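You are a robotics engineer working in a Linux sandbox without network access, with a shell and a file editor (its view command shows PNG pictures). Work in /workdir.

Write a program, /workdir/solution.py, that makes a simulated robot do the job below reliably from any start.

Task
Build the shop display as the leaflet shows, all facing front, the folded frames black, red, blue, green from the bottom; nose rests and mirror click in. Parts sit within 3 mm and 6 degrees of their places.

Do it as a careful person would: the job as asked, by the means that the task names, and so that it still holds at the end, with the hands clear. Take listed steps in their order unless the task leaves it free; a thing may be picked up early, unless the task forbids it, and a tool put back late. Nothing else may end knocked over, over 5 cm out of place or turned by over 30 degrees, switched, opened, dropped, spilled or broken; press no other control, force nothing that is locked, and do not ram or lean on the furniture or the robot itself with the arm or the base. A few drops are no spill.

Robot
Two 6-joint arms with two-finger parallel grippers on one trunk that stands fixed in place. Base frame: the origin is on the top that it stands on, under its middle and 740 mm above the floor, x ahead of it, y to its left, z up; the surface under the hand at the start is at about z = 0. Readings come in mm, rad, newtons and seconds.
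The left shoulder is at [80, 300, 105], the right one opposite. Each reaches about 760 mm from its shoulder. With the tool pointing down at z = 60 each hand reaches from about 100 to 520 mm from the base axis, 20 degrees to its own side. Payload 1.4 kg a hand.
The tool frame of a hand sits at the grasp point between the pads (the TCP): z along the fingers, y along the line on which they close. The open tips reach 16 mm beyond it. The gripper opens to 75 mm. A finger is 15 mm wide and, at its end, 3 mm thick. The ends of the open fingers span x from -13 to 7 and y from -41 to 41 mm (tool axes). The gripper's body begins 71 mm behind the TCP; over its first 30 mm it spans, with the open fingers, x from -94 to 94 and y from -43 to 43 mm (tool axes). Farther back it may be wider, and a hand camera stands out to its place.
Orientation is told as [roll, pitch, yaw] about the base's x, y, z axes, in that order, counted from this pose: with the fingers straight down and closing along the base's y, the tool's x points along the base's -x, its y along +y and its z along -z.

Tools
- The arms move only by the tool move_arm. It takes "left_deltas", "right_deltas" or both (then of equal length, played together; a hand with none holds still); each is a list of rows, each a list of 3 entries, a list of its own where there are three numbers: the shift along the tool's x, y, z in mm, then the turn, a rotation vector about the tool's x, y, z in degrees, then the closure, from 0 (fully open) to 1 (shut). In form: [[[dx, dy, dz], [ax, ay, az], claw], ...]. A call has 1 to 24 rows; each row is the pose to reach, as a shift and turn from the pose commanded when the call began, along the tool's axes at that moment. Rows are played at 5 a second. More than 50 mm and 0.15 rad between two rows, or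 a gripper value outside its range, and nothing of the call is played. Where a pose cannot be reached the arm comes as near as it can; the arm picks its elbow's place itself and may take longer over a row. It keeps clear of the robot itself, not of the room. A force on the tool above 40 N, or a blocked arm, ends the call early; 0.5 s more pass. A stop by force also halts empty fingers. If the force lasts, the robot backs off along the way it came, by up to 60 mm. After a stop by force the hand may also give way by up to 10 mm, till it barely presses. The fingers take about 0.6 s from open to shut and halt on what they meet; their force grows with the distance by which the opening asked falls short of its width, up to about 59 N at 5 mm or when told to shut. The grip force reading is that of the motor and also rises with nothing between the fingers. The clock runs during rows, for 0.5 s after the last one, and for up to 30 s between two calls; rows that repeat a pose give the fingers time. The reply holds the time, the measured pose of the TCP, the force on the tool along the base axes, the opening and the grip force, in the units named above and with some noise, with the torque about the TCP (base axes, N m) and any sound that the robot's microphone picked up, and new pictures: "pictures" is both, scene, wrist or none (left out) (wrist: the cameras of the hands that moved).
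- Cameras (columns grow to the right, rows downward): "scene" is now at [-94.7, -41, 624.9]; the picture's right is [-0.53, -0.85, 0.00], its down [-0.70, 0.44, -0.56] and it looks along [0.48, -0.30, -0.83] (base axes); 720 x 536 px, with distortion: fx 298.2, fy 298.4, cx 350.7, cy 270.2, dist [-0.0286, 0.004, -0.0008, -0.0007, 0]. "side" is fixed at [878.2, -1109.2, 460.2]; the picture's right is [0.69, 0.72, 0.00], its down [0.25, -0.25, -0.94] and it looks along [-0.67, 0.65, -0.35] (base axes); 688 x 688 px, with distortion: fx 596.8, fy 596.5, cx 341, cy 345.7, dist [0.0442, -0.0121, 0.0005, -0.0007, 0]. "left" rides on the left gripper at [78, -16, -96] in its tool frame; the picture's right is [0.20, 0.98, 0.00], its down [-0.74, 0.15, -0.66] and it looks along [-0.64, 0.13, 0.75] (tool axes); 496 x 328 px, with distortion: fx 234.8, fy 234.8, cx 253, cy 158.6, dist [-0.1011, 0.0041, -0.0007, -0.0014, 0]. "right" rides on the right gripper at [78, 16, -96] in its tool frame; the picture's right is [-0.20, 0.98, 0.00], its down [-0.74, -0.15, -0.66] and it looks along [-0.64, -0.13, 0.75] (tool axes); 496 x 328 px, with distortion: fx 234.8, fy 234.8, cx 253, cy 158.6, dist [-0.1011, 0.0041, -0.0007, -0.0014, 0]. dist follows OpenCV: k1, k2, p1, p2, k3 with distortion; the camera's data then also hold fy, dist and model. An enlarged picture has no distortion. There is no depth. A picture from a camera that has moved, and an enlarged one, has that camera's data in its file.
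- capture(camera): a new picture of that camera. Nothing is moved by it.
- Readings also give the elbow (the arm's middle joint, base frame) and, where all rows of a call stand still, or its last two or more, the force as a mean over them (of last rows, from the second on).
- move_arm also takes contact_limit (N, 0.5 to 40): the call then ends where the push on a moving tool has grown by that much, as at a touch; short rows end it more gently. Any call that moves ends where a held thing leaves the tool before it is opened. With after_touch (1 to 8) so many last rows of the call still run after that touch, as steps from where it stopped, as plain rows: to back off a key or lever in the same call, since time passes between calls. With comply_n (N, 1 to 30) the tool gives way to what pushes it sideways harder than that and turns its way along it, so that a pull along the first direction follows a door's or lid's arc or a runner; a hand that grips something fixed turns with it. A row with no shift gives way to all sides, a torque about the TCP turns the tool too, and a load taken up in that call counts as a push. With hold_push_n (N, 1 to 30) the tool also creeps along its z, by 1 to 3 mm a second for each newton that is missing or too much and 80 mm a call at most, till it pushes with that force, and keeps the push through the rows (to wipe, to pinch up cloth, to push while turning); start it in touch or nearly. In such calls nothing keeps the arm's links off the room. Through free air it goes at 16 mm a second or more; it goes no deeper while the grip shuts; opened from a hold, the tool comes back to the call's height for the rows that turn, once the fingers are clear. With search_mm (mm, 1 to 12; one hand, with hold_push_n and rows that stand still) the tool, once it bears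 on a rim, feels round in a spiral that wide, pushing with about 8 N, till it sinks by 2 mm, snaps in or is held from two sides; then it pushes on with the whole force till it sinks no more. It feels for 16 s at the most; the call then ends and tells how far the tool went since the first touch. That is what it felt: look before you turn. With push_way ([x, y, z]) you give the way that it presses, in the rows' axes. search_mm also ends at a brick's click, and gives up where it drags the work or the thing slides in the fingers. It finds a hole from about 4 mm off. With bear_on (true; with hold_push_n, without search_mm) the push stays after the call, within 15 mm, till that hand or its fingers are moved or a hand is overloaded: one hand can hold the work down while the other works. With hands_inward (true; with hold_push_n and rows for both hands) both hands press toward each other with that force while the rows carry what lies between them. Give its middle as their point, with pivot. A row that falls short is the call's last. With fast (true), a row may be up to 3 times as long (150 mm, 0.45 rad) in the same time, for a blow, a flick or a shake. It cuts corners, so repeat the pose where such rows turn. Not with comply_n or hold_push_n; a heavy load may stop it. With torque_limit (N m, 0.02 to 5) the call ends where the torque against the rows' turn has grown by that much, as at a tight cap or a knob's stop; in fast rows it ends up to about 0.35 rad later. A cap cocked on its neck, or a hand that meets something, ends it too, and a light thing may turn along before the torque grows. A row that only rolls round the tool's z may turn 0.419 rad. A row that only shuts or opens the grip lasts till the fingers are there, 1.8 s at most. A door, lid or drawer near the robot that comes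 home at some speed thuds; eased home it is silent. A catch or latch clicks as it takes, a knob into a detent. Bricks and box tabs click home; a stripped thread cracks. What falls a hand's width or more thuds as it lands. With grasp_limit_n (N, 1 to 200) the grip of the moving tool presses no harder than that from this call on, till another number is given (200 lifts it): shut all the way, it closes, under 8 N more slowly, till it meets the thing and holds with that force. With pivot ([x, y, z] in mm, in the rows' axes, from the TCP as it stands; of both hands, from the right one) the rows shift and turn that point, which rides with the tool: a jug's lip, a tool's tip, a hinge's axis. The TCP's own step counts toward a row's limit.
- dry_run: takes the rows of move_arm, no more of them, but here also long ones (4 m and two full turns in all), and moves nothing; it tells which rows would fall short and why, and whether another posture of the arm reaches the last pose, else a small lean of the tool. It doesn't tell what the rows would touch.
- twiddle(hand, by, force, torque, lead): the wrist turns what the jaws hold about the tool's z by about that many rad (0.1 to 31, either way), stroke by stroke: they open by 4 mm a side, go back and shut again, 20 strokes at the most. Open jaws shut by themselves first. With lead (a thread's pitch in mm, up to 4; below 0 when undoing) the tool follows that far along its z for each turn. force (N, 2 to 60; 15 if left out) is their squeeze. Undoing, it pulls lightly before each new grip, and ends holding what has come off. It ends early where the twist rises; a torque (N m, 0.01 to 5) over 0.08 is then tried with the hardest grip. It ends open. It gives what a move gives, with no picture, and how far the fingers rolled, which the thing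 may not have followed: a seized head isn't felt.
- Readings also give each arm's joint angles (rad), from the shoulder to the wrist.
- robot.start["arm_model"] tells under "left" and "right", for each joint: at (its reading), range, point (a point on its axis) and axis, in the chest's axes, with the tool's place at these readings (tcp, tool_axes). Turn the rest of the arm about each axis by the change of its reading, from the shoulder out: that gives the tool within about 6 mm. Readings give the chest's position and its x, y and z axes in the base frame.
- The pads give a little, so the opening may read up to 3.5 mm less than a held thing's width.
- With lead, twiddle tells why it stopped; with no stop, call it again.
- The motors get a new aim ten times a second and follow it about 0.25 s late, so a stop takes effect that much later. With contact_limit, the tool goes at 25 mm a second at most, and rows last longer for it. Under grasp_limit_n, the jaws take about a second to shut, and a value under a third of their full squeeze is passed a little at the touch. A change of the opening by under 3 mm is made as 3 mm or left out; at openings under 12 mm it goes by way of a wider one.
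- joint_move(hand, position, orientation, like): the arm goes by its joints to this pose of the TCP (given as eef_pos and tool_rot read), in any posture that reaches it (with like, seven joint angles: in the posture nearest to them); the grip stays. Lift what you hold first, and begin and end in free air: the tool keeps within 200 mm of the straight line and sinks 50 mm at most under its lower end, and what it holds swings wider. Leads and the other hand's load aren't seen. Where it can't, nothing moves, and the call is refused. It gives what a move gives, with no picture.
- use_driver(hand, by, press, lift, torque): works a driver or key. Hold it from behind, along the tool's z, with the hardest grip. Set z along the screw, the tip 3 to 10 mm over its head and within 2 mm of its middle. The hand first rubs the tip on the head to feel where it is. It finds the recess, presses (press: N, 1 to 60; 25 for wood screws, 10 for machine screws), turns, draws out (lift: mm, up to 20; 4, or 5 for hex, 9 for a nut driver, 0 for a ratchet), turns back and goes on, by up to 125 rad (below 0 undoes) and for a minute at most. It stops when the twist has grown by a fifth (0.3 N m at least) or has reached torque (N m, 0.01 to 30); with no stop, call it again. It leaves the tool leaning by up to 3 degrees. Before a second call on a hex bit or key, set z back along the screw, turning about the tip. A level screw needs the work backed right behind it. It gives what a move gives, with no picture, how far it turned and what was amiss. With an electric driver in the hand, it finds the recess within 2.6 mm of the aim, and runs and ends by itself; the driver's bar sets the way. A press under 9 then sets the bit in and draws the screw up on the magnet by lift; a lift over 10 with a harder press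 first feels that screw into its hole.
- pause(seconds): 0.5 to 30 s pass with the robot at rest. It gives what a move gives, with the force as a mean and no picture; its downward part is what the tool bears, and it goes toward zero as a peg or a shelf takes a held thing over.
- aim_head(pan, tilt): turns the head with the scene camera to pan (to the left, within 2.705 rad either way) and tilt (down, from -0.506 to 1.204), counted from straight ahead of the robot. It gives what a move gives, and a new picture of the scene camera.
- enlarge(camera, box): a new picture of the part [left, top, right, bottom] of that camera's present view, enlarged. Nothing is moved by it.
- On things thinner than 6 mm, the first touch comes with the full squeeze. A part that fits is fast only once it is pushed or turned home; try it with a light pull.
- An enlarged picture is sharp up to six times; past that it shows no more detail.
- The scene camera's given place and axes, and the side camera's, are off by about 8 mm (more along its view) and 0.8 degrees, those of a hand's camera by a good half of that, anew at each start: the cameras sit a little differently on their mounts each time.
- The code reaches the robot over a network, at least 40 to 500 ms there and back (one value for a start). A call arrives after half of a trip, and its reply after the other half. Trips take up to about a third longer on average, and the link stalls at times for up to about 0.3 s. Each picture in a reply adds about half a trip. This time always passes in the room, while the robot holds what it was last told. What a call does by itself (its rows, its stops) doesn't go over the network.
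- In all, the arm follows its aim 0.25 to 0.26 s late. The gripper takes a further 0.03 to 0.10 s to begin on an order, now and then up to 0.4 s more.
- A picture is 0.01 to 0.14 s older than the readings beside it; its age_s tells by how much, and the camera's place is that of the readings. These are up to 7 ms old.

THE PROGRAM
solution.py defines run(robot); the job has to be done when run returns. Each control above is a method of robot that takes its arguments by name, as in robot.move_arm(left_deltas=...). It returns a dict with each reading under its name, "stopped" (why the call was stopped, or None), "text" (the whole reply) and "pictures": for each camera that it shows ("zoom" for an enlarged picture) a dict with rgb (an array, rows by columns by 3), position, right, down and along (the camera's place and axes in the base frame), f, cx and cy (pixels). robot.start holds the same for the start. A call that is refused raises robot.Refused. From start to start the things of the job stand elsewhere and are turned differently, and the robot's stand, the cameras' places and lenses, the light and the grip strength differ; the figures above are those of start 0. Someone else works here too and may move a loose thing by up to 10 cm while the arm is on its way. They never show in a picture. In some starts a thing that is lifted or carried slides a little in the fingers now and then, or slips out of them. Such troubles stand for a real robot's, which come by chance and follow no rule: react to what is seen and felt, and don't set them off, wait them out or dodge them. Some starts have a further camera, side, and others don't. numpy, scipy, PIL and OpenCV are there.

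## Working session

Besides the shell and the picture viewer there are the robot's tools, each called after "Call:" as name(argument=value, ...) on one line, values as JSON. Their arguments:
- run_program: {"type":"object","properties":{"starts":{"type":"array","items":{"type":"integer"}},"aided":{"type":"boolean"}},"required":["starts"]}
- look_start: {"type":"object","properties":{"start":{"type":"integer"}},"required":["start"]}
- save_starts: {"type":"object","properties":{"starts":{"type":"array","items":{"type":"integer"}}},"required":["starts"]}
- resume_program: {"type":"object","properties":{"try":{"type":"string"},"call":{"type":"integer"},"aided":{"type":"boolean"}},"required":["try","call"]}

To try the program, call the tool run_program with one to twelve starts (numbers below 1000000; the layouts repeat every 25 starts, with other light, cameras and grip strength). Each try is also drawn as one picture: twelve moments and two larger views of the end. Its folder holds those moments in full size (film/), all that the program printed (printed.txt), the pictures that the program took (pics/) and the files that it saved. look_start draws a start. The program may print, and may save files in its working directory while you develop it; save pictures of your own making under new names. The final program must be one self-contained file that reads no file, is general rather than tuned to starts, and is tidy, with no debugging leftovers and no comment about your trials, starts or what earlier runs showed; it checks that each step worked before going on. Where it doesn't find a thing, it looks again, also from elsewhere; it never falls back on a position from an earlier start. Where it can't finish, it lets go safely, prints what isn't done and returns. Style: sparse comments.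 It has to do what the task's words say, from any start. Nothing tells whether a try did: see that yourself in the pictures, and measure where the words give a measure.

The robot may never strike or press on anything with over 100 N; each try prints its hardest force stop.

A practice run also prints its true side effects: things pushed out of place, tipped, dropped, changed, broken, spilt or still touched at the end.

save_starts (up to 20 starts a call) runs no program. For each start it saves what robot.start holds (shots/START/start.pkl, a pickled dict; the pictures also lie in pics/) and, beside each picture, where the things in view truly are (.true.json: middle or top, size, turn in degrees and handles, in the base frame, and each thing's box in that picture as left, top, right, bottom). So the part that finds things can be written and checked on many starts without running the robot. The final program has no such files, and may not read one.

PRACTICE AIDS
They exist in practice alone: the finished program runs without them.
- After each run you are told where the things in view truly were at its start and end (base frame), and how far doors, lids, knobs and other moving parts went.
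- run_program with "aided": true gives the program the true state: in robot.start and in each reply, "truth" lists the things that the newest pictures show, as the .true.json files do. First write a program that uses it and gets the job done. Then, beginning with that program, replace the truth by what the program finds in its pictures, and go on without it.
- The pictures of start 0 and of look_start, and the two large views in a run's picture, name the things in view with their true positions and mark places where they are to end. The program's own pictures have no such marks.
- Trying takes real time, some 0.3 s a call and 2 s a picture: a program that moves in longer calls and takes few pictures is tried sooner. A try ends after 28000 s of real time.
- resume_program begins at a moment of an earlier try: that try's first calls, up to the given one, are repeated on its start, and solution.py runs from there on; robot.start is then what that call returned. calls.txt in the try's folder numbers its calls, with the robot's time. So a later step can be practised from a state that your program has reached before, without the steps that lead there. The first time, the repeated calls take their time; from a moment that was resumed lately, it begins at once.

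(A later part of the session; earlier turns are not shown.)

```bash
cd /workdir && wc -l src/*.py exp/*.py && cat src/f_job.py
```

```text
   132 src/a_kin.py
   503 src/b_vision.py
   131 src/c_parts.py
   297 src/d_arm.py
   221 src/e_rig.py
   427 src/f_job.py
    64 exp/ba.py
    13 exp/c1.py
     6 exp/c2.py
    16 exp/c3.py
    90 exp/common.py
    13 exp/d1.py
    22 exp/d2.py
    91 exp/dev.py
    29 exp/e1.py
    52 exp/e2.py
    31 exp/e3.py
    45 exp/e4.py
    40 exp/e5.py
    15 exp/f1.py
    70 exp/f2.py
    35 exp/fr.py
    10 exp/g1.py
     9 exp/g2.py
     8 exp/g3.py
     2 exp/g4.py
    35 exp/g5.py
    19 exp/g6.py
    22 exp/g7.py
    16 exp/h1.py
    17 exp/k1.py
    26 exp/k2.py
    26 exp/k3.py
    11 exp/lay.py
    25 exp/lib.py
    67 exp/p1.py
     8 exp/p10.py
    29 exp/p2.py
    30 exp/p3.py
    11 exp/p4.py
     8 exp/p5.py
    15 exp/p6.py
    20 exp/p7.py
    17 exp/p8.py
    17 exp/p9.py
    15 exp/q1.py
     7 exp/q2.py
    35 exp/r1.py
    33 exp/r2.py
    28 exp/r3.py
    23 exp/r4.py
    10 exp/r5.py
     7 exp/s1.py
    23 exp/t1.py
    17 exp/t2.py
     9 exp/tail.py
    22 exp/u1.py
    41 exp/util.py
     5 exp/v6.py
    42 exp/vis.py
  3108 total


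# ---------------------------------------------------------------- how each part is held and fitted

UP = np.array([0, 0, 1.0])
Grip = namedtuple('Grip', 'T thick gape')


def raised(T, height):
    return pose(UP * height) @ T


def backed(T, distance):
    return T @ pose([0, 0, -distance])


def leaned(part, T, degrees):
    """The part's pose with its front tipped up, and its lowest corner as high as before."""
    R = ry(-degrees)
    return T @ pose(UP * (part.shape.low[2] - (part.shape.hull.corners @ R[2]).min()), R)


def grips(pads, yaws, tilts, thick, gape):
    """The plainest first: the tool's pose in the part's frame, the width between the pads, and the opening around it."""
    found = [(2 * k + 6 * i + abs(tilt - tilts[0]) / 3, pose(pad, rz(yaw) @ ry(tilt) @ DOWN) @ pose([0, 0, -8]))
             for k, pad in enumerate(pads) for i, yaw in enumerate(yaws) for tilt in tilts]
    return [Grip(T, thick, gape) for _, T in sorted(found, key=lambda grip: grip[0])]


class Way:
    """How a kind of part is handled.

    back: how far the fingers reach over it; pull: the lift that frees it from its holder;
    entry: how far above its seat it first can touch; leans: the angles at which it goes in;
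    squeeze and push: the force of the grip, and the most that clicking it in may take.
    """

    def __init__(self, grips, back, pull, entry, leans=(0,), squeeze=200, push=0):
        self.grips, self.back, self.pull, self.entry = grips, back, pull, entry
        self.leans, self.squeeze, self.push = leans, squeeze, push


WAYS = {
    'panel': Way(grips([(22, 0, 32), (-5, 0, 60)], [0], [0, 8, -8], 8, 26), 42, 26, 12),
    'shelf': Way(grips([(0, y, 10.5) for y in (0, -25, 25, -48, 48, -62)], [90, -90], [0, -10, 10, -20, 20, -28], 44, 55),
                 16, 16, 10.2, (0, 3, 6)),
    'rest': Way(grips([(0, 0, 15)], [90, -90], [0, -10, 10, -20], 11, 22) + grips([(0, 0, 11)], [0], [-15, -25, -35], 20, 31),
                18, 14, 5, push=38),
    'plate': Way(grips([(0, 0, 29), (0, 25, 29)], [-90, 90], [0, -10, 10, -20, -30], 4, 16), 22, 20, 12),
    'header': Way(grips([(0, y, 60) for y in (-60, -75, -45)], [90], [0, -10, -20], 4, 20), 24, 20, 22),
    'mirror': Way(grips([(0, 0, z) for z in (100, 90, 110)], [-90], [-60, -50, -70], 7.6, 30), 25, 18, 10, push=38),
    'frame': Way(grips([(-6, y, 35) for y in (-48, 48, -58, 58)], [-90], [-15, -25, -5, -35, -45], 11.5, 22), 18, 12, 7, (0, 3, 6), squeeze=10),
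}
HEADER_FROM_THE_SIDE = grips([(0, y, 58) for y in (75, 88, 65)], [-90], [-65, -55, -75], 4, 20)
HANDOVER = pose([330, -30, 90])
SEATS = {
    'panel': [pose([-11.5, MIDDLE + side * PANEL_Y, 0]) for side in (1, -1)],
    'shelf': [pose([93.6 - RUN * level, MIDDLE, 16 + RISE * level]) for level in range(4)],
    'rest': pose([12, 0, SLAB]), 'plate': pose([132, MIDDLE, -12]), 'header': pose([-127.5, MIDDLE, 139]), 'mirror': pose([-90, 100, 0]),
}
SPOTS = {WAYS['shelf']: [(x, -55, yaw) for yaw in (0, 40) for x in (235, 205, 265)],
         WAYS['frame']: [(x, y, 90) for x in (215, 245) for y in range(-130, 41, 17)]}
PARKED = {'right': np.array([-1.0, 0, 1.5, 1.4, 1.57, 0]), 'left': np.array([-0.4, 0, 1.5, 1.4, 1.57, 0])}


def way_of(part):
    return WAYS['frame' if part.name in FRAME_COLOURS else part.name]


def in_grip(part, shift, turn):
    """Covariance of a held part that may have shifted and turned, in the tool's axes, about the pads."""
    R, p = part.T[:3, :3], part.T[:3, 3] - [0, 0, 8]
    A = np.kron(np.eye(2), R.T)
    A[:3, 3:] = R.T @ np.cross(np.eye(3), p).T
    return A @ spread(shift, turn) @ A.T


def misfit(part, goal):
    """How far the part's lower corners lie from where they would be at the goal: the most sideways, and the mean height."""
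    corners = part.shape.hull.corners
    corners = corners[corners[:, 2] < 1]
    d = apply(part.world(), corners) - apply(goal, corners)
    return np.linalg.norm(d[:, :2], axis=1).max(), d[:, 2].mean()


# ---------------------------------------------------------------- the job

class Job:
    def __init__(self, robot):
        self.rig = Rig(robot)
        self.belief, self.things = self.rig.belief, self.rig.things
        self.right, self.left = self.rig.arms
        self.seats, self.rated, self.spare, self.holes, self.plinth = {}, {}, {}, [], None

    def say(self, *words):
        pass

    def loose(self, name):
        return [thing for thing in self.things if thing.name == name and thing not in self.seats]

    def park(self, arm):
        if np.abs(arm.q - PARKED[arm.side]).max() > 0.1:
            arm.travel(PARKED[arm.side])

    # ------------------------------------------------------------ finding things

    def vantages(self):
        """Views of the bench: as the arms stand, then with the right arm turned this way and that."""
        rig, arm = self.rig, self.right
        yield rig.survey()
        for turn, lean in ((-1.0, 0), (1.3, 0.5), (-0.6, 0), (-1.35, 0.2), (0.7, 0)):
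            q = PARKED['right'] + [turn + 1, lean, -lean, 0.2 * lean, 0, 0]
            if arm.room(q, rig.obstacles(arm)) > 10:
                arm.travel(q)
                yield rig.survey() + [rig.picture(arm.camera)]

    def explore(self, kinds):
        """Finds kits and loose things anywhere on the bench."""
        kinds = list(kinds)
        for turn in (35, 180):
            for views in self.vantages():
                for kind in list(kinds):
                    root = Node(kind, SHAPES[kind] if kind not in KITS else None)
                    bodies = [Node(name, SHAPES[name], pose(place), root) for name, *place in KITS.get(kind, [])] or [root]
                    if self.rig.find(bodies, views, turn):
                        kinds.remove(kind)
                        self.things += bodies
                        for body in bodies[1:]:
                            self.belief.reset(body, spread([0.4, 0.4, 0.3], 0.4))
                if not kinds:
                    return
        raise Trouble('could not find: ' + ', '.join(kinds))

    def glance(self, arm, target, yaw=0, tilt=0):
        """Looks down on things well known, which tells the arm's errors."""
        arm.travel(arm.hand.joints(pose(np.r_[target[:2], 150], rz(yaw) @ ry(tilt) @ DOWN))[0])
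        arm.settle(arm.q)
        return self.rig.learn([self.rig.picture(arm.camera)], self.things)

    def confirm(self, arm, part, context=()):
        """Checks that the part is where it is thought to be, or near there."""
        for wide in (False, True):
            if part.parent in (self.right.hand, self.left.hand):
                self.belief.loosen(part, in_grip(part, [6, 0.5, 6], [1.5, 8, 1.5]) if wide else in_grip(part, [0.4, 0.1, 0.4], [0.2, 0.5, 0.2]))
            elif wide:
                self.belief.loosen(part, spread([8, 8, 0.5], [1, 1, 6]))
            fit = self.rig.look(arm, [part, *context])
            if fit.firmness(part) > 0.45:
                return True
        return False

    # ------------------------------------------------------------ choosing grips

    def rate(self, arm, part, grip, T, lift, floor=0):
        """Room, up to 7, that a grip leaves with the part at T: lifted, set down, and let go. It stops at the floor."""
        obstacles = self.rig.obstacles(arm, [part] + self.right.bodies() + self.left.bodies())
        merit, q = 7, None
        for at, back, width in ((raised(T, lift), 0, grip.thick), (T, 0, grip.gape), (T, way_of(part).back, grip.gape)):
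            q, miss = arm.hand.joints(backed(at @ grip.T, back), q)
            merit = min(merit, 7.5 - miss if back else 120 * arm.chain.margin(q) + 0.5 - 10 * miss)
            if merit > floor:
                outline = arm.outline(q, width)
                merit = min(merit, distance(outline[:4], obstacles + [(part.shape, at)], 8), 4 * distance(outline[4:], obstacles, 8) + 2)
            if merit <= floor:
                break
        return merit

    def rate_seat(self, arm, part, grip, T):
        """The like room at a seat, and the lean of the part that gives it."""
        way, key = way_of(part), (arm, len(self.things), grip.T.tobytes(), T.tobytes())
        if key not in self.rated:
            best = 0, 0
            for lean in way.leans:
                if best[0] < 7 - lean / 3:
                    best = max(best, (self.rate(arm, part, grip, leaned(part, T, lean), way.entry + 2.5, best[0]) - lean / 3, lean))
            self.rated[key] = best
        return self.rated[key]

    def choose(self, arm, part, start, end, options=None):
        """The room and the grip with which the part is best taken at one pose and set at another."""
        way, best = way_of(part), (0.5, None)
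        for grip in options or way.grips:
            floor = best[0] + 0.3
            merit = self.rate_seat(arm, part, grip, end)[0] if floor < 7 else 0
            if merit > floor:
                merit = min(merit, self.rate(arm, part, grip, start, way.pull, floor))
            if merit > floor:
                best = merit, grip
        return best

    def spots(self, part):
        """Free places where the part may be set down for a while."""
        spots = self.holes if part.name == 'rest' else [Node('spot', None, pose([x, y, 0], rz(yaw))) for x, y, yaw in SPOTS[way_of(part)]]
        others = [(thing.shape, raised(thing.world(), 20)) for thing in self.things if thing is not part and thing.name != 'strip']
        others += [(thing.shape, raised(thing.world(), 20)) for thing in self.loose('strip') if part.name != 'rest']
        return [spot for spot in spots if distance([(part.shape, raised(spot.world(), 20))], others, 14) > 13]

    def detour(self, part, rating, floor):
        """The room, hand, grip and spot for moving the part to where the rating is better than the floor."""
        best = floor, None, None, None
        for spot in self.spots(part):
            there = rating(spot.world()) if best[0] < 5 else 0
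            for arm in self.rig.arms:
                if there > best[0] + 0.3:
                    merit, grip = self.choose(arm, part, part.world(), spot.world())
                    best = max(best, (min(merit, there), arm, grip, spot), key=lambda plan: plan[0])
        return best

    # ------------------------------------------------------------ handling

    def grasp(self, arm, part, grip):
        """Closes the hand on the part; returns False if it was not there."""
        way = way_of(part)
        if arm.opening > grip.gape + 4:
            arm.grip(grip.gape)
        arm.width = grip.gape
        arm.travel(arm.reached([backed(part.world() @ grip.T, way.back + more) for more in (22, 12, 5)]))
        arm.settle(arm.q)
        if not self.confirm(arm, part):
            return False
        inward = (part.world() @ grip.T)[:3, 2]
        arm.approach(backed(part.world() @ grip.T, way.back), inward, 1.2, 3)
        if not self.confirm(arm, part):
            return False
        arm.slide(backed(part.world() @ grip.T, 5), 3)
        arm.approach(part.world() @ grip.T, inward, 1.2, 3)
        self.say('grasp', part.name, step_of(part.world() @ grip.T, arm.hand.T))
        arm.grip(0, way.squeeze)
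        self.say('closed', arm.opening)
        if not grip.thick - 4.5 < arm.opening < grip.thick + 4 or arm.opening < 0.4:
            arm.grip(grip.gape)
            arm.follow(arm.straight(backed(arm.hand.T, way.back), 4))
            return False
        off = step_of(part.world() @ grip.T, arm.hand.T) * [1, 0, 1, 0, 1, 0]
        if part.name == 'rest':
            self.holes.append(Node('hole', None, part.T, part.parent))
        part.parent, part.T, arm.load, arm.hold = arm.hand, inv(moved(grip.T, off)), part, grip
        self.belief.reset(part, in_grip(part, [0.8, 0.4, 0.8], [1, 1.2, 1]))
        return True

    def release(self, arm):
        """Lets go of the load and draws the fingers back."""
        way = way_of(arm.load)
        arm.grip(arm.hold.thick)
        arm.grip(arm.hold.gape)
        arm.load = None
        arm.follow(arm.straight(backed(arm.hand.T, way.back), 3))

    def pick(self, arm, part, grip):
        if not grip:
            raise Trouble(f'no grip reaches the {part.name}')
        self.park(self.left if arm is self.right else self.right)
        if not self.grasp(arm, part, grip):
            raise Trouble(f'the {part.name} was not where it had been seen')
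        arm.follow(arm.straight(raised(arm.hand.T, way_of(part).pull), 2.5))
        if not self.confirm(arm, part):
            raise Trouble(f'the {part.name} did not come along')
        self.say('held', step_of(inv(grip.T), part.T))

    def insert(self, arm, part, seat):
        """Lines the held part up over its seat and lowers it in."""
        way = way_of(part)
        lean = self.rate_seat(arm, part, arm.hold._replace(T=inv(part.T)), seat.world())[1]

        def goal(height):
            return raised(leaned(part, seat.world(), lean), height)

        def tool(height):
            return goal(height) @ inv(part.T)

        def look():
            if seat.parent:
                self.belief.loosen(seat.line()[-1], spread([0.2, 0.2, 0], [0, 0, 0.08]))
            if not self.confirm(arm, part):
                raise Trouble(f'lost sight of the {part.name}')

        arm.travel(arm.reached([tool(way.entry + more) for more in (12, 8, 5)]))
        arm.settle(arm.q, 1.7)
        look()
        for attempt in range(4):
            for _ in range(3):
                arm.approach(tool(way.entry + 2.5), -UP, 0.7)
                look()
                self.say('hover', lean, misfit(part, goal(0))[0], step_of(goal(way.entry + 2.5), part.world()), self.belief.doubt(part, seat))
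                if misfit(part, goal(0))[0] < 0.9:
                    break
            for height in (way.entry - 4, -1):
                arm.slide(tool(height))
                self.say('lowered', height, step_of(goal(0), part.world()), arm.force)
                if misfit(part, goal(max(height, 0)))[1] > 2.5:
                    break
            else:
                return
            arm.follow(arm.straight(tool(way.entry + 5), 3))
            look()
        raise Trouble(f'the {part.name} does not go in')

    def press(self, arm, part, seat):
        """Pushes the held part down, harder and harder, till it clicks."""
        self.rig.text, q, last = '', arm.q, 0
        for level in np.arange(8, way_of(part).push + 1, 5):
            lean = arm.bearing(-UP, part.world()[:3, 3])
            arm.play([q + arm.sag + lean * f for f in (*np.linspace(last, level, 3)[1:], level, level)])
            last = level
            self.say('press', level, step_of(seat.world(), part.world()), arm.force, 'click' in self.rig.text)
            if 'click' in self.rig.text:
                break
        arm.play([q + arm.sag + lean * f for f in np.linspace(last, 0, 5)[1:]])
        return 'click' in self.rig.text

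    def place(self, arm, part, seat, final=True):
        self.rig.text = ''
        self.insert(arm, part, seat)
        if final and way_of(part).push and 'click' not in self.rig.text:
            self.press(arm, part, seat)
        self.release(arm)
        part.parent, part.T = seat.parent, seat.T.copy()
        self.belief.reset(part, spread(1.2, 1.2))
        fit = self.rig.look(arm, [part])
        self.say('seated', part.name, step_of(seat.T, part.T), fit.firmness(part))
        if final:
            self.seats[part] = seat
            self.belief.reset(part, spread(0.3, 0.3))

    def shift(self, part, rating, floor):
        """Moves the part to a spot with a better rating, if there is one."""
        merit, arm, grip, spot = self.detour(part, rating, floor)
        if arm:
            self.say('relay', merit, spot.world()[:3, 3], heading(spot.world()))
            self.pick(arm, part, grip)
            self.place(arm, part, spot, final=False)
        return bool(arm)

    def fit(self, arm, parts, seat):
        """Fits the first of the parts for which there is room; if need be, one is moved to a better place first."""
        def rating(part, T):
            return self.choose(arm, part, T, seat.world())[0]

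        merits = []
        while len(merits) < len(parts) and max(merits, default=0) < 5:
            merits.append(rating(parts[len(merits)], parts[len(merits)].world()))
        part = parts[int(np.argmax(merits))]
        self.say('plan', part.name, max(merits), part.world()[:3, 3])
        if max(merits) < 4 and part.name in ('shelf', 'rest'):
            self.shift(part, lambda T: rating(part, T), max(merits) + 1)
        self.pick(arm, part, self.choose(arm, part, part.world(), seat.world())[1])
        self.place(arm, part, seat)

    def queue(self, name, top):
        """The loose parts of that name, the farthest first, but for the one that is best kept for the top seat."""
        parts = sorted(self.loose(name), key=lambda part: -part.world()[0, 3])
        if name not in self.spare:
            self.spare[name] = max(parts[::-1], key=lambda part: self.choose(self.right, part, part.world(), top)[0])
        others = [part for part in parts if part is not self.spare[name]]
        return others if others and (name == 'shelf' or self.holes) else others + [self.spare[name]]

    def seated(self, name, level):
        return [part for part in self.seats if part.name == name][level]

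    # ------------------------------------------------------------ the leaflet's steps

    def begin(self):
        self.explore(['strip', 'plinth', 'rack'] + ['shelf'] * 4 + ['header', 'plate'])
        self.plinth = self.loose('plinth')[0]
        shelves = np.mean([shelf.world()[:3, 3] for shelf in self.loose('shelf')], 0)
        self.glance(self.left, self.loose('strip')[0].world()[:3, 3] + [30, 40, 0], -40)
        self.glance(self.left, shelves + [0, 60, 0], -95, -25)
        self.park(self.left)
        self.glance(self.right, shelves)
        self.glance(self.right, apply(self.plinth.world(), [-20, 0, 0]), 40)

    def seat(self, T, parent=None):
        return Node('seat', None, T, parent or self.plinth)

    def panel(self, side):
        self.fit(self.right, self.loose('panel'), self.seat(SEATS['panel'][side]))

    def frames(self):
        self.explore(FRAME_COLOURS)

    def shelf(self, level):
        self.fit(self.right, self.queue('shelf', self.plinth.world() @ SEATS['shelf'][-1]), self.seat(SEATS['shelf'][level]))

    def rest(self, level):
        top = self.seated('shelf', -1).world() @ SEATS['rest']
        self.fit(self.right, self.queue('rest', top), self.seat(SEATS['rest'], self.seated('shelf', level)))

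    def plate(self):
        self.fit(self.right, self.loose('plate'), self.seat(SEATS['plate']))

    def stage(self, level):
        """Brings a frame that the header would put out of reach to the free bench on the other side."""
        part, seat = self.loose(FRAME_COLOURS[level])[0], self.seated('rest', level).world()

        def rating(T):
            self.things += [Node(name, SHAPES[name], SEATS[name], self.plinth) for name in ('header', 'mirror')]
            merit = self.choose(self.right, part, T, seat)[0]
            del self.things[-2:]
            return merit

        merit = rating(part.world())
        self.say('later', part.name, merit)
        if merit < 6:
            self.shift(part, rating, merit + 0.7)

    def header(self):
        """The right hand takes it from its holder and hands it to the left one, which alone reaches its seat."""
        part, seat = self.loose('header')[0], self.seat(SEATS['header'])
        self.pick(self.right, part, self.choose(self.right, part, part.world(), HANDOVER)[1])
        self.right.travel(self.right.hand.joints(HANDOVER @ inv(part.T))[0])
        self.right.settle(self.right.q)
        grip = self.choose(self.left, part, part.world(), seat.world(), HEADER_FROM_THE_SIDE)[1]
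        if not grip or not self.grasp(self.left, part, grip):
            raise Trouble('the header could not be handed over')
        self.release(self.right)
        self.park(self.right)
        self.place(self.left, part, seat)

    def mirror(self):
        self.fit(self.left, self.loose('mirror'), self.seat(SEATS['mirror']))

    def frame(self, level):
        self.fit(self.right, self.loose(FRAME_COLOURS[level]), self.seat(pose(), self.seated('rest', level)))

    def steps(self):
        return ([('begin',), ('panel', 0), ('panel', 1)] + [('shelf', k) for k in range(4)]
                + [('rest', k) for k in range(4)] + [('frames',), ('plate',)] + [('stage', k) for k in range(4)] + [('header',), ('mirror',)] + [('frame', k) for k in range(4)])
```

```bash
cd /workdir && cat src/a_kin.py src/c_parts.py src/e_rig.py
```

```text
import math
from collections import namedtuple

import numpy as np
import cv2
from scipy.spatial.transform import Rotation

DOWN = np.diag([-1.0, 1.0, -1.0])
MOVING = [0, 1, 3, 4, 5, 6]
REFERENCE = np.array([0, 0, math.pi / 2, 0, math.pi / 2, 0])


def unit(v):
    v = np.asarray(v, float)
    return v / np.linalg.norm(v)


def rot(v):
    return cv2.Rodrigues(np.asarray(v, float).reshape(3))[0]


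def rotvec(R):
    return Rotation.from_matrix(R).as_rotvec()


def rx(deg):
    return rot([math.radians(deg), 0, 0])


def ry(deg):
    return rot([0, math.radians(deg), 0])


def rz(deg):
    return rot([0, 0, math.radians(deg)])


def pose(p=(0, 0, 0), R=None):
    T = np.eye(4)
    T[:3, 3] = p
    if R is not None:
        T[:3, :3] = R
    return T


def inv(T):
    return pose(-T[:3, :3].T @ T[:3, 3], T[:3, :3].T)


def apply(T, p):
    return np.asarray(p, float) @ T[:3, :3].T + T[:3, 3]


def ortho(R):
    u, _, v = np.linalg.svd(R)
    return u @ v


def gap(A, B):
    """Shift and turn that lead from pose A to pose B, in their common frame."""
    return np.r_[B[:3, 3] - A[:3, 3], rotvec(B[:3, :3] @ A[:3, :3].T)]


def nudge(T, d):
    return pose(T[:3, 3] + d[:3], rot(d[3:]) @ T[:3, :3])


def heading(T):
    return math.degrees(math.atan2(T[1, 0] - T[0, 1], T[0, 0] + T[1, 1]))


class Chain:
    """Kinematics of one arm."""

    def __init__(self, model, chest):
        self.at = np.array(model['at'])[MOVING]
        self.low, self.high = np.array(model['range'])[MOVING].T
        self.point = np.array(model['point'])[MOVING] + chest
        self.axis = np.array([unit(model['axis'][i]) for i in MOVING])
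        self.tool = pose(np.array(model['tcp']) + chest, ortho(np.array(model['tool_axes']).T))

    def links(self, q):
        """How each link has moved from where it lies at the model's own readings."""
        T, links = np.eye(4), []
        for p, a, d in zip(self.point, self.axis, q - self.at):
            R = rot(a * d)
            T = T @ pose(p - R @ p, R)
            links.append(T)
        return np.array(links)

    def frames(self, q):
        links = self.links(q)
        turn = links[:, :3, :3]
        return links[5] @ self.tool, np.einsum('jab,jb->ja', turn, self.point) + links[:, :3, 3], np.einsum('jab,jb->ja', turn, self.axis)

    def fk(self, q):
        return self.frames(q)[0]

    def jacobian(self, q):
        T, points, axes = self.frames(q)
        return T, np.vstack([np.cross(axes, T[:3, 3] - points).T, axes.T])

    def ik(self, goal, q):
        """Joint angles nearest to the goal, and the miss in mm (a degree counts as one)."""
        weight = np.array([1, 1, 1, 57, 57, 57.0])
        q = np.array(q, float)
        for _ in range(30):
            T, J = self.jacobian(q)
            e = gap(T, goal) * weight
            J = J * weight[:, None]
            step = np.linalg.solve(J.T @ J + 20 * np.eye(6), J.T @ e)
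            held = ((q <= self.low) & (step < 0)) | ((q >= self.high) & (step > 0))
            if held.any():
                J[:, held] = 0
                step = np.linalg.solve(J.T @ J + 20 * np.eye(6), J.T @ e)
            size = np.abs(step).max()
            q = np.clip(q + step * min(1, 0.3 / max(size, 1e-9)), self.low, self.high)
            if size < 1e-5:
                break
        return q, float(np.linalg.norm(gap(self.fk(q), goal) * weight))

    def solve(self, goal):
        """Like ik, from an elbow-up posture that faces the goal."""
        wrist = apply(goal, [-44, 0, -170]) - self.point[0]
        turn = math.atan2(wrist[1], wrist[0]) * self.axis[0][2]
        q = np.array([turn, 0.4, 1.3, 1.0, 1.57, 0.0])
        T, _, axes = self.frames(q)
        q[5] = np.clip(rotvec(goal[:3, :3] @ T[:3, :3].T) @ axes[5], -2, 2)
        return self.ik(goal, q)

    def margin(self, q):
        return float(min((q - self.low).min(), (self.high - q).min()))


# ---------------------------------------------------------------- the parts (mm; x to the front, z up)

MIDDLE = -15.0
PANEL_Y = 83.0
RUN, RISE = 58.0, 30.0
SLAB = 5.5
FRAME_COLOURS = ('black', 'red', 'blue', 'green')


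def around(c, size):
    return c - size / 2, c + size / 2


def peg(x, length, width, z0, z1, paint, chamfer=1.5):
    """Upright peg from z0 to its chamfered end at z1."""
    span, neck = around(x, length) + around(0, width), z1 - math.copysign(chamfer, z1 - z0)
    return [block(*span, z0, neck, paint), block(*span, neck, z1, paint, 0, chamfer)]


def plinth_shape():
    holes = [around(x, 30.8) + around(MIDDLE + y, 8.8) for x in (-85, 75) for y in (-PANEL_Y, PANEL_Y)]
    holes += [around(132, 4.8) + around(MIDDLE, 90.8), around(-90, 8.6) + around(100, 8.6)]
    floor = block(-145, 145, -120, 120, -20, -12, Paint((40, 28, 22), WALNUT.side))
    return Shape(pierced(-145, 145, -120, 120, -12, 0, holes, WALNUT) + [floor], [block(-145, 145, -120, 120, -20, 0, WALNUT)])


def shelf_shape():
    holes = [around(2, 16.8) + around(y, 8.8) for y in (-PANEL_Y, PANEL_Y)] + [around(12, 6.6) + around(0, 8.6)]
    lips = [block(-22, -19, -96, 96, SLAB, 10.4, WHITE), block(19.2, 22, -96, 96, SLAB, 10.4, BRASS)]
    return Shape(pierced(-22, 22, -96, 96, 0, SLAB, holes, WHITE) + lips, [block(-22, 22, -96, 96, 0, SLAB, WHITE)] + lips)


def panel_shape():
    solids = [block(-127, -105, -4, 4, 0, 139, BEECH)]
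    for k in range(4):
        top = 16 + k * RISE
        solids += [block(69 - k * RUN, 127 - k * RUN, -4, 4, 0, top, BEECH)] + peg(107.1 - k * RUN, 16, 8, top, top + 10.2, BEECH, 1.4)
    for s in (-1, 1):
        outline = [(-116 + s * x, z) for x, z in ((11, 139), (2.4, 139), (2.4, 160), (3.5, 161), (11, 161))]
        solids.append(prism(outline, 1, -4, 4, BEECH))
    return Shape(solids + peg(-73.5, 30, 8, 0, -12, BEECH) + peg(86.5, 30, 8, 0, -12, BEECH))


def rest_shape():
    half = [(10.5, 0), (9.5, 9), (5.6, 14.9), (2, 18)]
    return Shape([prism(half + [(-y, z) for y, z in half[::-1]], 0, -5.5, 5.5, BRASS)] + peg(0, 6, 8, 0, -5, BRASS, 1))


MIRROR_DISC = pose([-9.35, 0, 159.2], ry(-14))


def mirror_shape():
    c, n = MIRROR_DISC[:3, 3], MIRROR_DISC[:3, 0]
    stand = [rod([0, 0, 0], [0, 0, 5.8], 8.65, BRASS, 16), rod([0, 0, 0], [0, 0, 128], 3.8, BRASS, 12)]
    disc = [rod(c - 3.65 * n, c + 3.65 * n, (21, 34.8), BRASS, 24, (0, 0, 1)), rod(c, c + 3.8 * n, (19, 32.8), UNKNOWN, 12, (0, 0, 1))]
    return Shape(stand + disc + peg(0, 8, 8, 0, -10, BRASS))


def board_shape(width, height, face):
    y = width / 2
    return Shape([block(-2, 2, -y, y, 0, height, WHITE), block(1, 2.05, 2 - y, y - 2, 2, height - 2, Paint(face, face))])


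def holder_shape(length, width, height):
    return Shape([block(*around(0, length), *around(0, width), 0, height, WHITE)])


def frame_shape(half_width, half_height, squareness, bridge, top, side):
    """Folded spectacles; the origin lies under the bridge."""
    paint = Paint(top, side, creases=False)
    t = (np.arange(16) + 0.5) * math.pi / 8
    y, z = (np.sign(v) * np.abs(v) ** (2 / squareness) for v in (np.cos(t), np.sin(t)))
    y, z = 34.6 + half_width * y, 1.95 + half_height * (1 + z)
    inner, outer = 35.6 - half_width, 32.6 + half_width
    solids = tube([(0, -inner, bridge - 2), (1, -3, bridge), (1, 3, bridge), (0, inner, bridge - 2)], (1.95, 2.3), paint)
    for s, fold in ((1, 8), (-1, 0)):
        hinge, along = np.array([-9.65, s * 66.1, 31.7]), rz(fold) @ [0, -s, 0] * [-1, 1, 1]
        solids += tube(np.c_[-y ** 2 / 910, s * y, z], (1.95, 2.3), paint, closed=True)
        solids += tube([(-4, s * outer, 31.7), (-5, s * 66.5, 31.7), hinge], (2, 2.2), paint, (0, 0, 1))
        solids += tube([hinge + d * along - [0, 0, drop] for d, drop in ((0, 0), (82, 0), (98, 7.2), (121, 29.6))], (2.6, 1.7), paint)
    halves = [(3.3, 13), (-2, 69), (-12, 69), (-19, 13)], [(3.3, -13), (-23, -13), (-28.5, -55), (-12, -69), (-2, -69)]
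    return Shape(solids, [prism(half, 2, 0, 2 * half_height + 4, paint) for half in halves] + [block(-23, 3.3, -13, 13, 19, 36, paint)])


SHAPES = {
    'plinth': plinth_shape(), 'shelf': shelf_shape(), 'panel': panel_shape(), 'rest': rest_shape(), 'mirror': mirror_shape(),
    'header': board_shape(200, 70, (25, 35, 60)), 'plate': board_shape(90, 36, (75, 25, 22)),
    'rack': holder_shape(239, 88.6, 15.3), 'strip': holder_shape(316, 44, 13.3),
    'header holder': holder_shape(28, 220, 13.3), 'plate holder': holder_shape(28, 120, 13.3),
    'black': frame_shape(25.7, 19.1, 3.9, 30.4, (55, 48, 45), (25, 22, 20)),
    'red': frame_shape(26.1, 17.5, 2.75, 28, (185, 35, 28), (100, 20, 15)),
    'blue': frame_shape(24.7, 21, 2.1, 33, (50, 62, 150), (20, 25, 85)),
    'green': frame_shape(25.7, 19.1, 3.9, 30.4, (45, 112, 55), (18, 55, 28)),
}

KITS = {
    'plinth': [('plinth', 0, 0, 20)],
    'rack': [('rack', 0, 0, 0), ('panel', -2, 28, 16), ('panel', -2, -28, 16)],
    'strip': [('strip', 0, 0, 0), ('mirror', -140, 0, 13.3)] + [('rest', x, 0, 13.3) for x in (-75, -10, 55, 120)],
    'header': [('header holder', 0, 0, 0), ('header', 0, 0, 3)],
    'plate': [('plate holder', 0, 0, 0), ('plate', 0, 0, 3)],
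}


# ---------------------------------------------------------------- the robot's own body

def finger_shape(s):
    """In the tool's axes, with the pad at y = 0."""
    cuts = ((16, -5.2, 6, 0.15, 3), (0.5, -17.6, 7, 0, 4.95), (-14.6, -30.8, 8.3, 0.85, 6.7), (-50, -63, 9.2, 2.75, 20.8))
    rings = [[(back, s * a, z), (front, s * a, z), (front, s * b, z), (back, s * b, z)] for z, back, front, a, b in cuts]
    root = block(-100, 9.3, *sorted((s * 2, s * 25)), -66, -50, UNKNOWN)
    heel = prism([(-50, -32), (-100, -47), (-100, -50), (-50, -50)], 1, *sorted((s * 2, s * 12)), UNKNOWN)
    return Shape([Solid(a, b, FINGER) for a, b in zip(rings, rings[1:])] + [root, heel])


def hand_shape(s):
    return Shape([block(-98, 11, -43, 43, -82, -64, UNKNOWN), block(-98, -70, -15, 15, -106, -82, UNKNOWN),
                  rod([-44, 0, -82], [-44, 0, -190], 30, UNKNOWN, 8), rod([-20, 0, -122], [80, s * 16, -118], 5, UNKNOWN, 4),
                  rod([80, s * 16.4, -100], [96, s * 19.6, -119], 13, UNKNOWN, 4, (0, 1, 0))])


def link_shapes(base):
    """Shapes that ride on the first four joints, as they lie with the arm at REFERENCE."""
    def limb(*rods):
        return Shape([rod(base + p, base + q, r, UNKNOWN, 8) for p, q, r in rods])
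    return [limb(([0, 0, 0], [0, 0, 70], 40), ([20, -45, 105], [20, 45, 105], 42)),
            limb(([20, 0, 105], [20, 0, 369], 34), ([20, -42, 369], [20, 42, 369], 40)),
            limb(([20, 0, 369], [50, 0, 440], 40), ([30, 0, 429], [265, 0, 429], 33)),
            limb(([265, -42, 429], [265, 42, 429], 40), ([339, 0, 460], [339, 0, 535], 38), ([265, 0, 440], [339, 0, 490], 30))]


# ---------------------------------------------------------------- seeing the bench

BENCH_AREA = np.array([[70, -830], [490, 230]])
POLE = Shape([rod([0, 0, 0], [0, 0, 60], 48, UNKNOWN, 8), rod([0, 0, 60], [-130, 0, 520], 25, UNKNOWN, 8)])
BEHIND = Shape([prism([(90, 0), (-70, 270), (-250, 0)], 1, -1000, -430, UNKNOWN)])


def pixel_grid(low, high, step):
    return np.stack(np.meshgrid(np.arange(low[0], high[0], step), np.arange(low[1], high[1], step)), -1)


def balanced(view):
    """The picture, scaled so that the bench has its usual colour."""
    rgb = view.smooth[::3, ::3].reshape(-1, 3)
    green = rgb[(rgb[:, 1] > 1.3 * rgb[:, 0]) & (rgb[:, 1] > rgb[:, 2])]
    return view.smooth * (BENCH.top / np.median(green, axis=0) if len(green) else 1)


def frame_colour(view, frame, bodies):
    """Name of the colour that the view shows on the frame."""
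    uv = view.project(apply(frame.world(), frame.shape.corners))[0]
    low, high = np.clip([uv.min(0), uv.max(0) + 1], 0, view.size).astype(int)
    grid = pixel_grid(low, high, max(int((high - low).max()) // 160, 1))
    own = trace(bodies, view.camera.world()[:3, 3], view.rays(grid.reshape(-1, 2)))[1] == bodies.index(frame)
    core = cv2.erode(own.reshape(grid.shape[:2]).astype(np.uint8), np.ones((3, 3))) > 0
    if core.sum() < 20:
        return None
    r, g, b = np.log(balanced(view)[grid[core][:, 1], grid[core][:, 0]] + 4).T
    red, blue = np.median(r - g), np.median(b - g)
    return 'red' if red > 0.25 else 'blue' if blue > 0.15 else 'black' if red + blue > -1.05 else 'green'


class Finder:
    """Proposes places on the bench for groups of bodies, by how their colours match some views."""

    CELL = 90
    SHIFTS = pixel_grid((-45, -45), (45, 45), 4.5).reshape(-1, 2)

    def __init__(self, views, known):
        self.views, self.maps, self.tones, self.bare = views, {}, {}, {}
        for view in views:
            self.tones[view] = tone(balanced(view)).astype(np.float32)
            grid = pixel_grid((0, 0), view.size, 4)
            bare = trace(known, view.camera.world()[:3, 3], view.rays(grid.reshape(-1, 2)))[1].reshape(grid.shape[:2]) < 0
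            self.bare[view] = np.pad(cv2.resize(bare.astype(np.float32), tuple((view.size - 2).tolist())), 1)

    def likeness(self, view, colour):
        key = view, *np.round(tone(colour) * 5)
        if key not in self.maps:
            d = self.tones[view] - tone(colour).astype(np.float32)
            level = d.mean(-1)
            self.maps[key] = np.exp(-((d - level[..., None]) ** 2).sum(-1) / 0.04 - level ** 2 / 0.3) * self.bare[view]
        return self.maps[key]

    def strokes(self, view):
        """Where the view shows thin dark things."""
        if view not in self.maps:
            green = self.tones[view][..., 1]
            size = int(8 * view.f[0] / view.camera.world()[2, 3]) | 1
            depth = cv2.morphologyEx(green, cv2.MORPH_BLACKHAT, cv2.getStructuringElement(cv2.MORPH_ELLIPSE, (size, size)))
            self.maps[view] = cv2.GaussianBlur(np.clip(depth / 0.2 - 0.3, 0, 1.6), (0, 0), size / 10) * self.bare[view]
        return self.maps[view]

    def scores(self, view, points, colours, thin):
        """For every shift of the points, how much more they fall on their colours than on the bench."""
        uv = view.project(points + np.eye(3, k=-1)[:, None])[0].astype(np.float32)
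        uv = uv[0] + np.tensordot(self.SHIFTS.astype(np.float32), uv[1:] - uv[0], 1)
        if thin:
            return view.read(uv, self.strokes(view)).mean(1)
        total, keys = -view.read(uv, self.likeness(view, BENCH.top)).sum(1), np.round(tone(colours) * 5) @ [1, 100, 10000]
        for key, i in zip(*np.unique(keys, return_index=True)):
            total += view.read(uv[:, keys == key], self.likeness(view, colours[i])).sum(1)
        return total / len(points)

    def best(self, bodies, centre, yaw):
        """Best score and pose of the bodies' common root within one cell, at one turn."""
        root = bodies[0].line()[-1]
        root.T = pose(centre, rz(yaw))
        corners = np.vstack([apply(body.world(), body.shape.corners) for body in bodies])
        view = max(self.views, key=lambda v: v.inside(corners, 25).mean() + v.inside(corners).mean())
        uv, z = view.project(corners)
        if z.min() < 30 or not view.inside(corners).any():
            return 0, root.T, view
        pitch, eye = np.ptp(uv, axis=0).prod() ** 0.5 / 36, view.camera.world()[:3, 3]
        grid = pixel_grid(uv.min(0) - 3 * pitch, uv.max(0) + 3 * pitch, pitch)
        rays = view.rays(grid.reshape(-1, 2))
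        depth, which, colour = trace(bodies, eye, rays)[:3]
        own = (which >= 0).reshape(grid.shape[:2]).astype(np.uint8)
        on, off = (k[np.linspace(0, len(k) - 1, 80).astype(int)] for k in map(np.flatnonzero, (own, cv2.dilate(own, np.ones((5, 5))) > own)))
        points, thin = eye + rays * depth[:, None], bodies[0].name in FRAME_COLOURS
        scores = self.scores(view, points[on], colour[on], thin)
        scores -= self.scores(view, points[off], np.tile(np.median(colour[on], 0), (80, 1)), thin)
        return scores.max(), pose(centre + np.r_[self.SHIFTS[scores.argmax()], 0], rz(yaw)), view

    def guesses(self, bodies, turn):
        """Distinct (score, pose, view), best first, with the root turned by up to so many degrees either way."""
        size = max(body.shape.radius for body in bodies)
        cells = pixel_grid(*(BENCH_AREA + self.CELL / 2), self.CELL).reshape(-1, 2) @ np.eye(2, 3)
        rough, fine = (np.outer(np.arange(0, turn, step), [1, -1]).ravel()[1:] for step in (22, min(400 / size, 6)))
        cells = sorted(cells, key=lambda c: -max(self.best(bodies, c, yaw)[0] for yaw in rough))[:8]
        guesses = []
        for guess in sorted((self.best(bodies, c, yaw) for c in cells for yaw in fine), key=lambda g: -g[0]):
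            if all(np.linalg.norm(gap(guess[1], g[1]) * [1, 1, 1, 0, 0, 40]) > 22 for g in guesses):
                guesses.append(guess)
        return guesses


class Rig:
    """The robot, and what it believes about the things on the bench."""

    def __init__(self, robot):
        self.robot, self.belief, self.things, self.text = robot, Belief(), [], ''
        self.right, self.left = self.arms = Arm(self, 'right'), Arm(self, 'left')
        pictures = robot.start['pictures']
        self.head = Node('scene', T=camera_pose(pictures['scene']))
        self.belief.reset(self.head, spread([8, 8, 14], 0.9))
        self.wide = {camera: View(pictures[camera.name], camera) for camera in (self.head, self.right.camera, self.left.camera)}
        for arm in self.arms:
            self.learn([self.wide[arm.camera]], arm.fingers)

    def call(self, name, **arguments):
        reply = getattr(self.robot, name)(**arguments)
        self.text += reply['text']
        if 'right_eef_pos' in reply:
            for arm in self.arms:
                arm.read(reply)
        return reply

    def bodies(self):
        return self.things + self.right.bodies() + self.left.bodies()

    def obstacles(self, arm, but=()):
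        bodies = [b for b in self.bodies() if b not in but and b not in arm.links and arm.hand not in b.line()]
        return [body.placed() for body in bodies] + [(POLE, np.eye(4)), (BEHIND, np.eye(4))]

    def picture(self, camera, points=None, most=6.0):
        """A view from the camera, enlarged as far as the points allow."""
        wide = self.wide[camera]
        if points is not None:
            uv, z = wide.project(np.array(points))
            uv = np.clip(uv[z > 15], 0, wide.size)
            if len(uv):
                half = wide.size / 2 * np.clip((np.ptp(uv, axis=0) / wide.size).max() + 0.04, 1 / most, 1)
                centre = np.clip((uv.min(0) + uv.max(0)) / 2, half, wide.size - half)
                box = np.r_[centre - half, centre + half].astype(int).tolist()
                return View(self.call('enlarge', camera=camera.name, box=box)['pictures']['zoom'], camera)
        return View(self.call('capture', camera=camera.name)['pictures'][camera.name], camera)

    def survey(self):
        """Overlapping views of the whole bench from the head."""
        (x0, y0), (x1, y1) = BENCH_AREA
        bands = np.linspace(y0, y1 - 520, 3)
        return [self.picture(self.head, [(x, y + dy, 0) for x in (x0, x1) for dy in (0, 520)]) for y in bands]

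    def match(self, views, shown, wide=False):
        """Fit of the shown bodies to the views; it moves them till it is accepted or undone."""
        bodies = self.bodies()
        fit = self.belief.fit(views, bodies + [body for body in shown if body not in bodies], shown)
        if wide:
            fit.search()
        fit.refine(8)
        fit.refine(4)
        return fit

    def look(self, arm, focus, points=None):
        """Learns from the hand's and the head's view of the focus and its surroundings; returns the fit."""
        points = np.vstack([apply(body.world(), body.shape.hull.corners) for body in focus]) if points is None else points
        middle, size = points.mean(0), np.ptp(points, axis=0).max()
        views = [self.picture(self.head, np.vstack([points, middle + 55 * np.vstack([np.eye(3), -np.eye(3)])]))]
        if arm:
            views.append(self.picture(arm.camera))
            if size < 150:
                views.append(self.picture(arm.camera, points, 2.5))
        return self.learn(views, [b for b in self.things if b in focus or np.linalg.norm(b.world()[:3, 3] - middle) < 330])

    def learn(self, views, shown):
        """Accepts the fit of those bodies that the views bear out."""
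        fit = first = self.match(views, shown, wide=True)
        doubtful = [body for body in shown if fit.laid(body) > 10 and fit.firmness(body) < 0.35]
        if doubtful:
            fit.undo()
            fit = self.match(views, [body for body in shown if body not in doubtful], wide=True)
            fit.support.update({body: first.support[body] for body in doubtful})
        if fit.share() > 0.5:
            self.belief.accept(fit)
        else:
            fit.undo()
            fit.support = {}
        return fit

    def find(self, bodies, views, turn):
        """Searches the views for bodies that ride on one root; tells whether it has put them where they are."""
        root, kind = bodies[0].line()[-1], bodies[0].name
        known = [body for body in self.bodies() if body not in bodies]
        others = [thing.placed() for thing in self.things if thing not in bodies]
        trials = []
        for score, T, view in Finder(views, known).guesses(bodies, turn)[:6 if kind in FRAME_COLOURS else 3]:
            root.T = T
            self.belief.reset(root, spread([5, 5, 0.2], [0.15, 0.15, 4]))
            fit = self.match([view], bodies, wide=True)
            if score > 0.15 and fit.share() > 0.6:
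                if kind in FRAME_COLOURS:
                    fits = frame_colour(view, bodies[0], fit.bodies) == kind
                else:
                    fits = distance([(body.shape, pose([0, 0, 3]) @ body.world()) for body in bodies], others, 1) > 0
                trials += [(fit.share() + score / 2, T, view)] * bool(fits)
            fit.undo()
        if trials:
            _, root.T, view = max(trials, key=lambda trial: trial[0])
            rough = self.match([view], bodies, wide=True)
            found = [node.T for node in rough.free]
            rough.undo()
            self.belief.loosen(root, spread([60, 60, 0], [0, 0, 20]))
            fit = self.belief.fit([view], rough.bodies, bodies)
            for node, T in zip(fit.free, found):
                node.T = T
            fit.refine(4)
            self.belief.accept(fit)
        return bool(trials)
```

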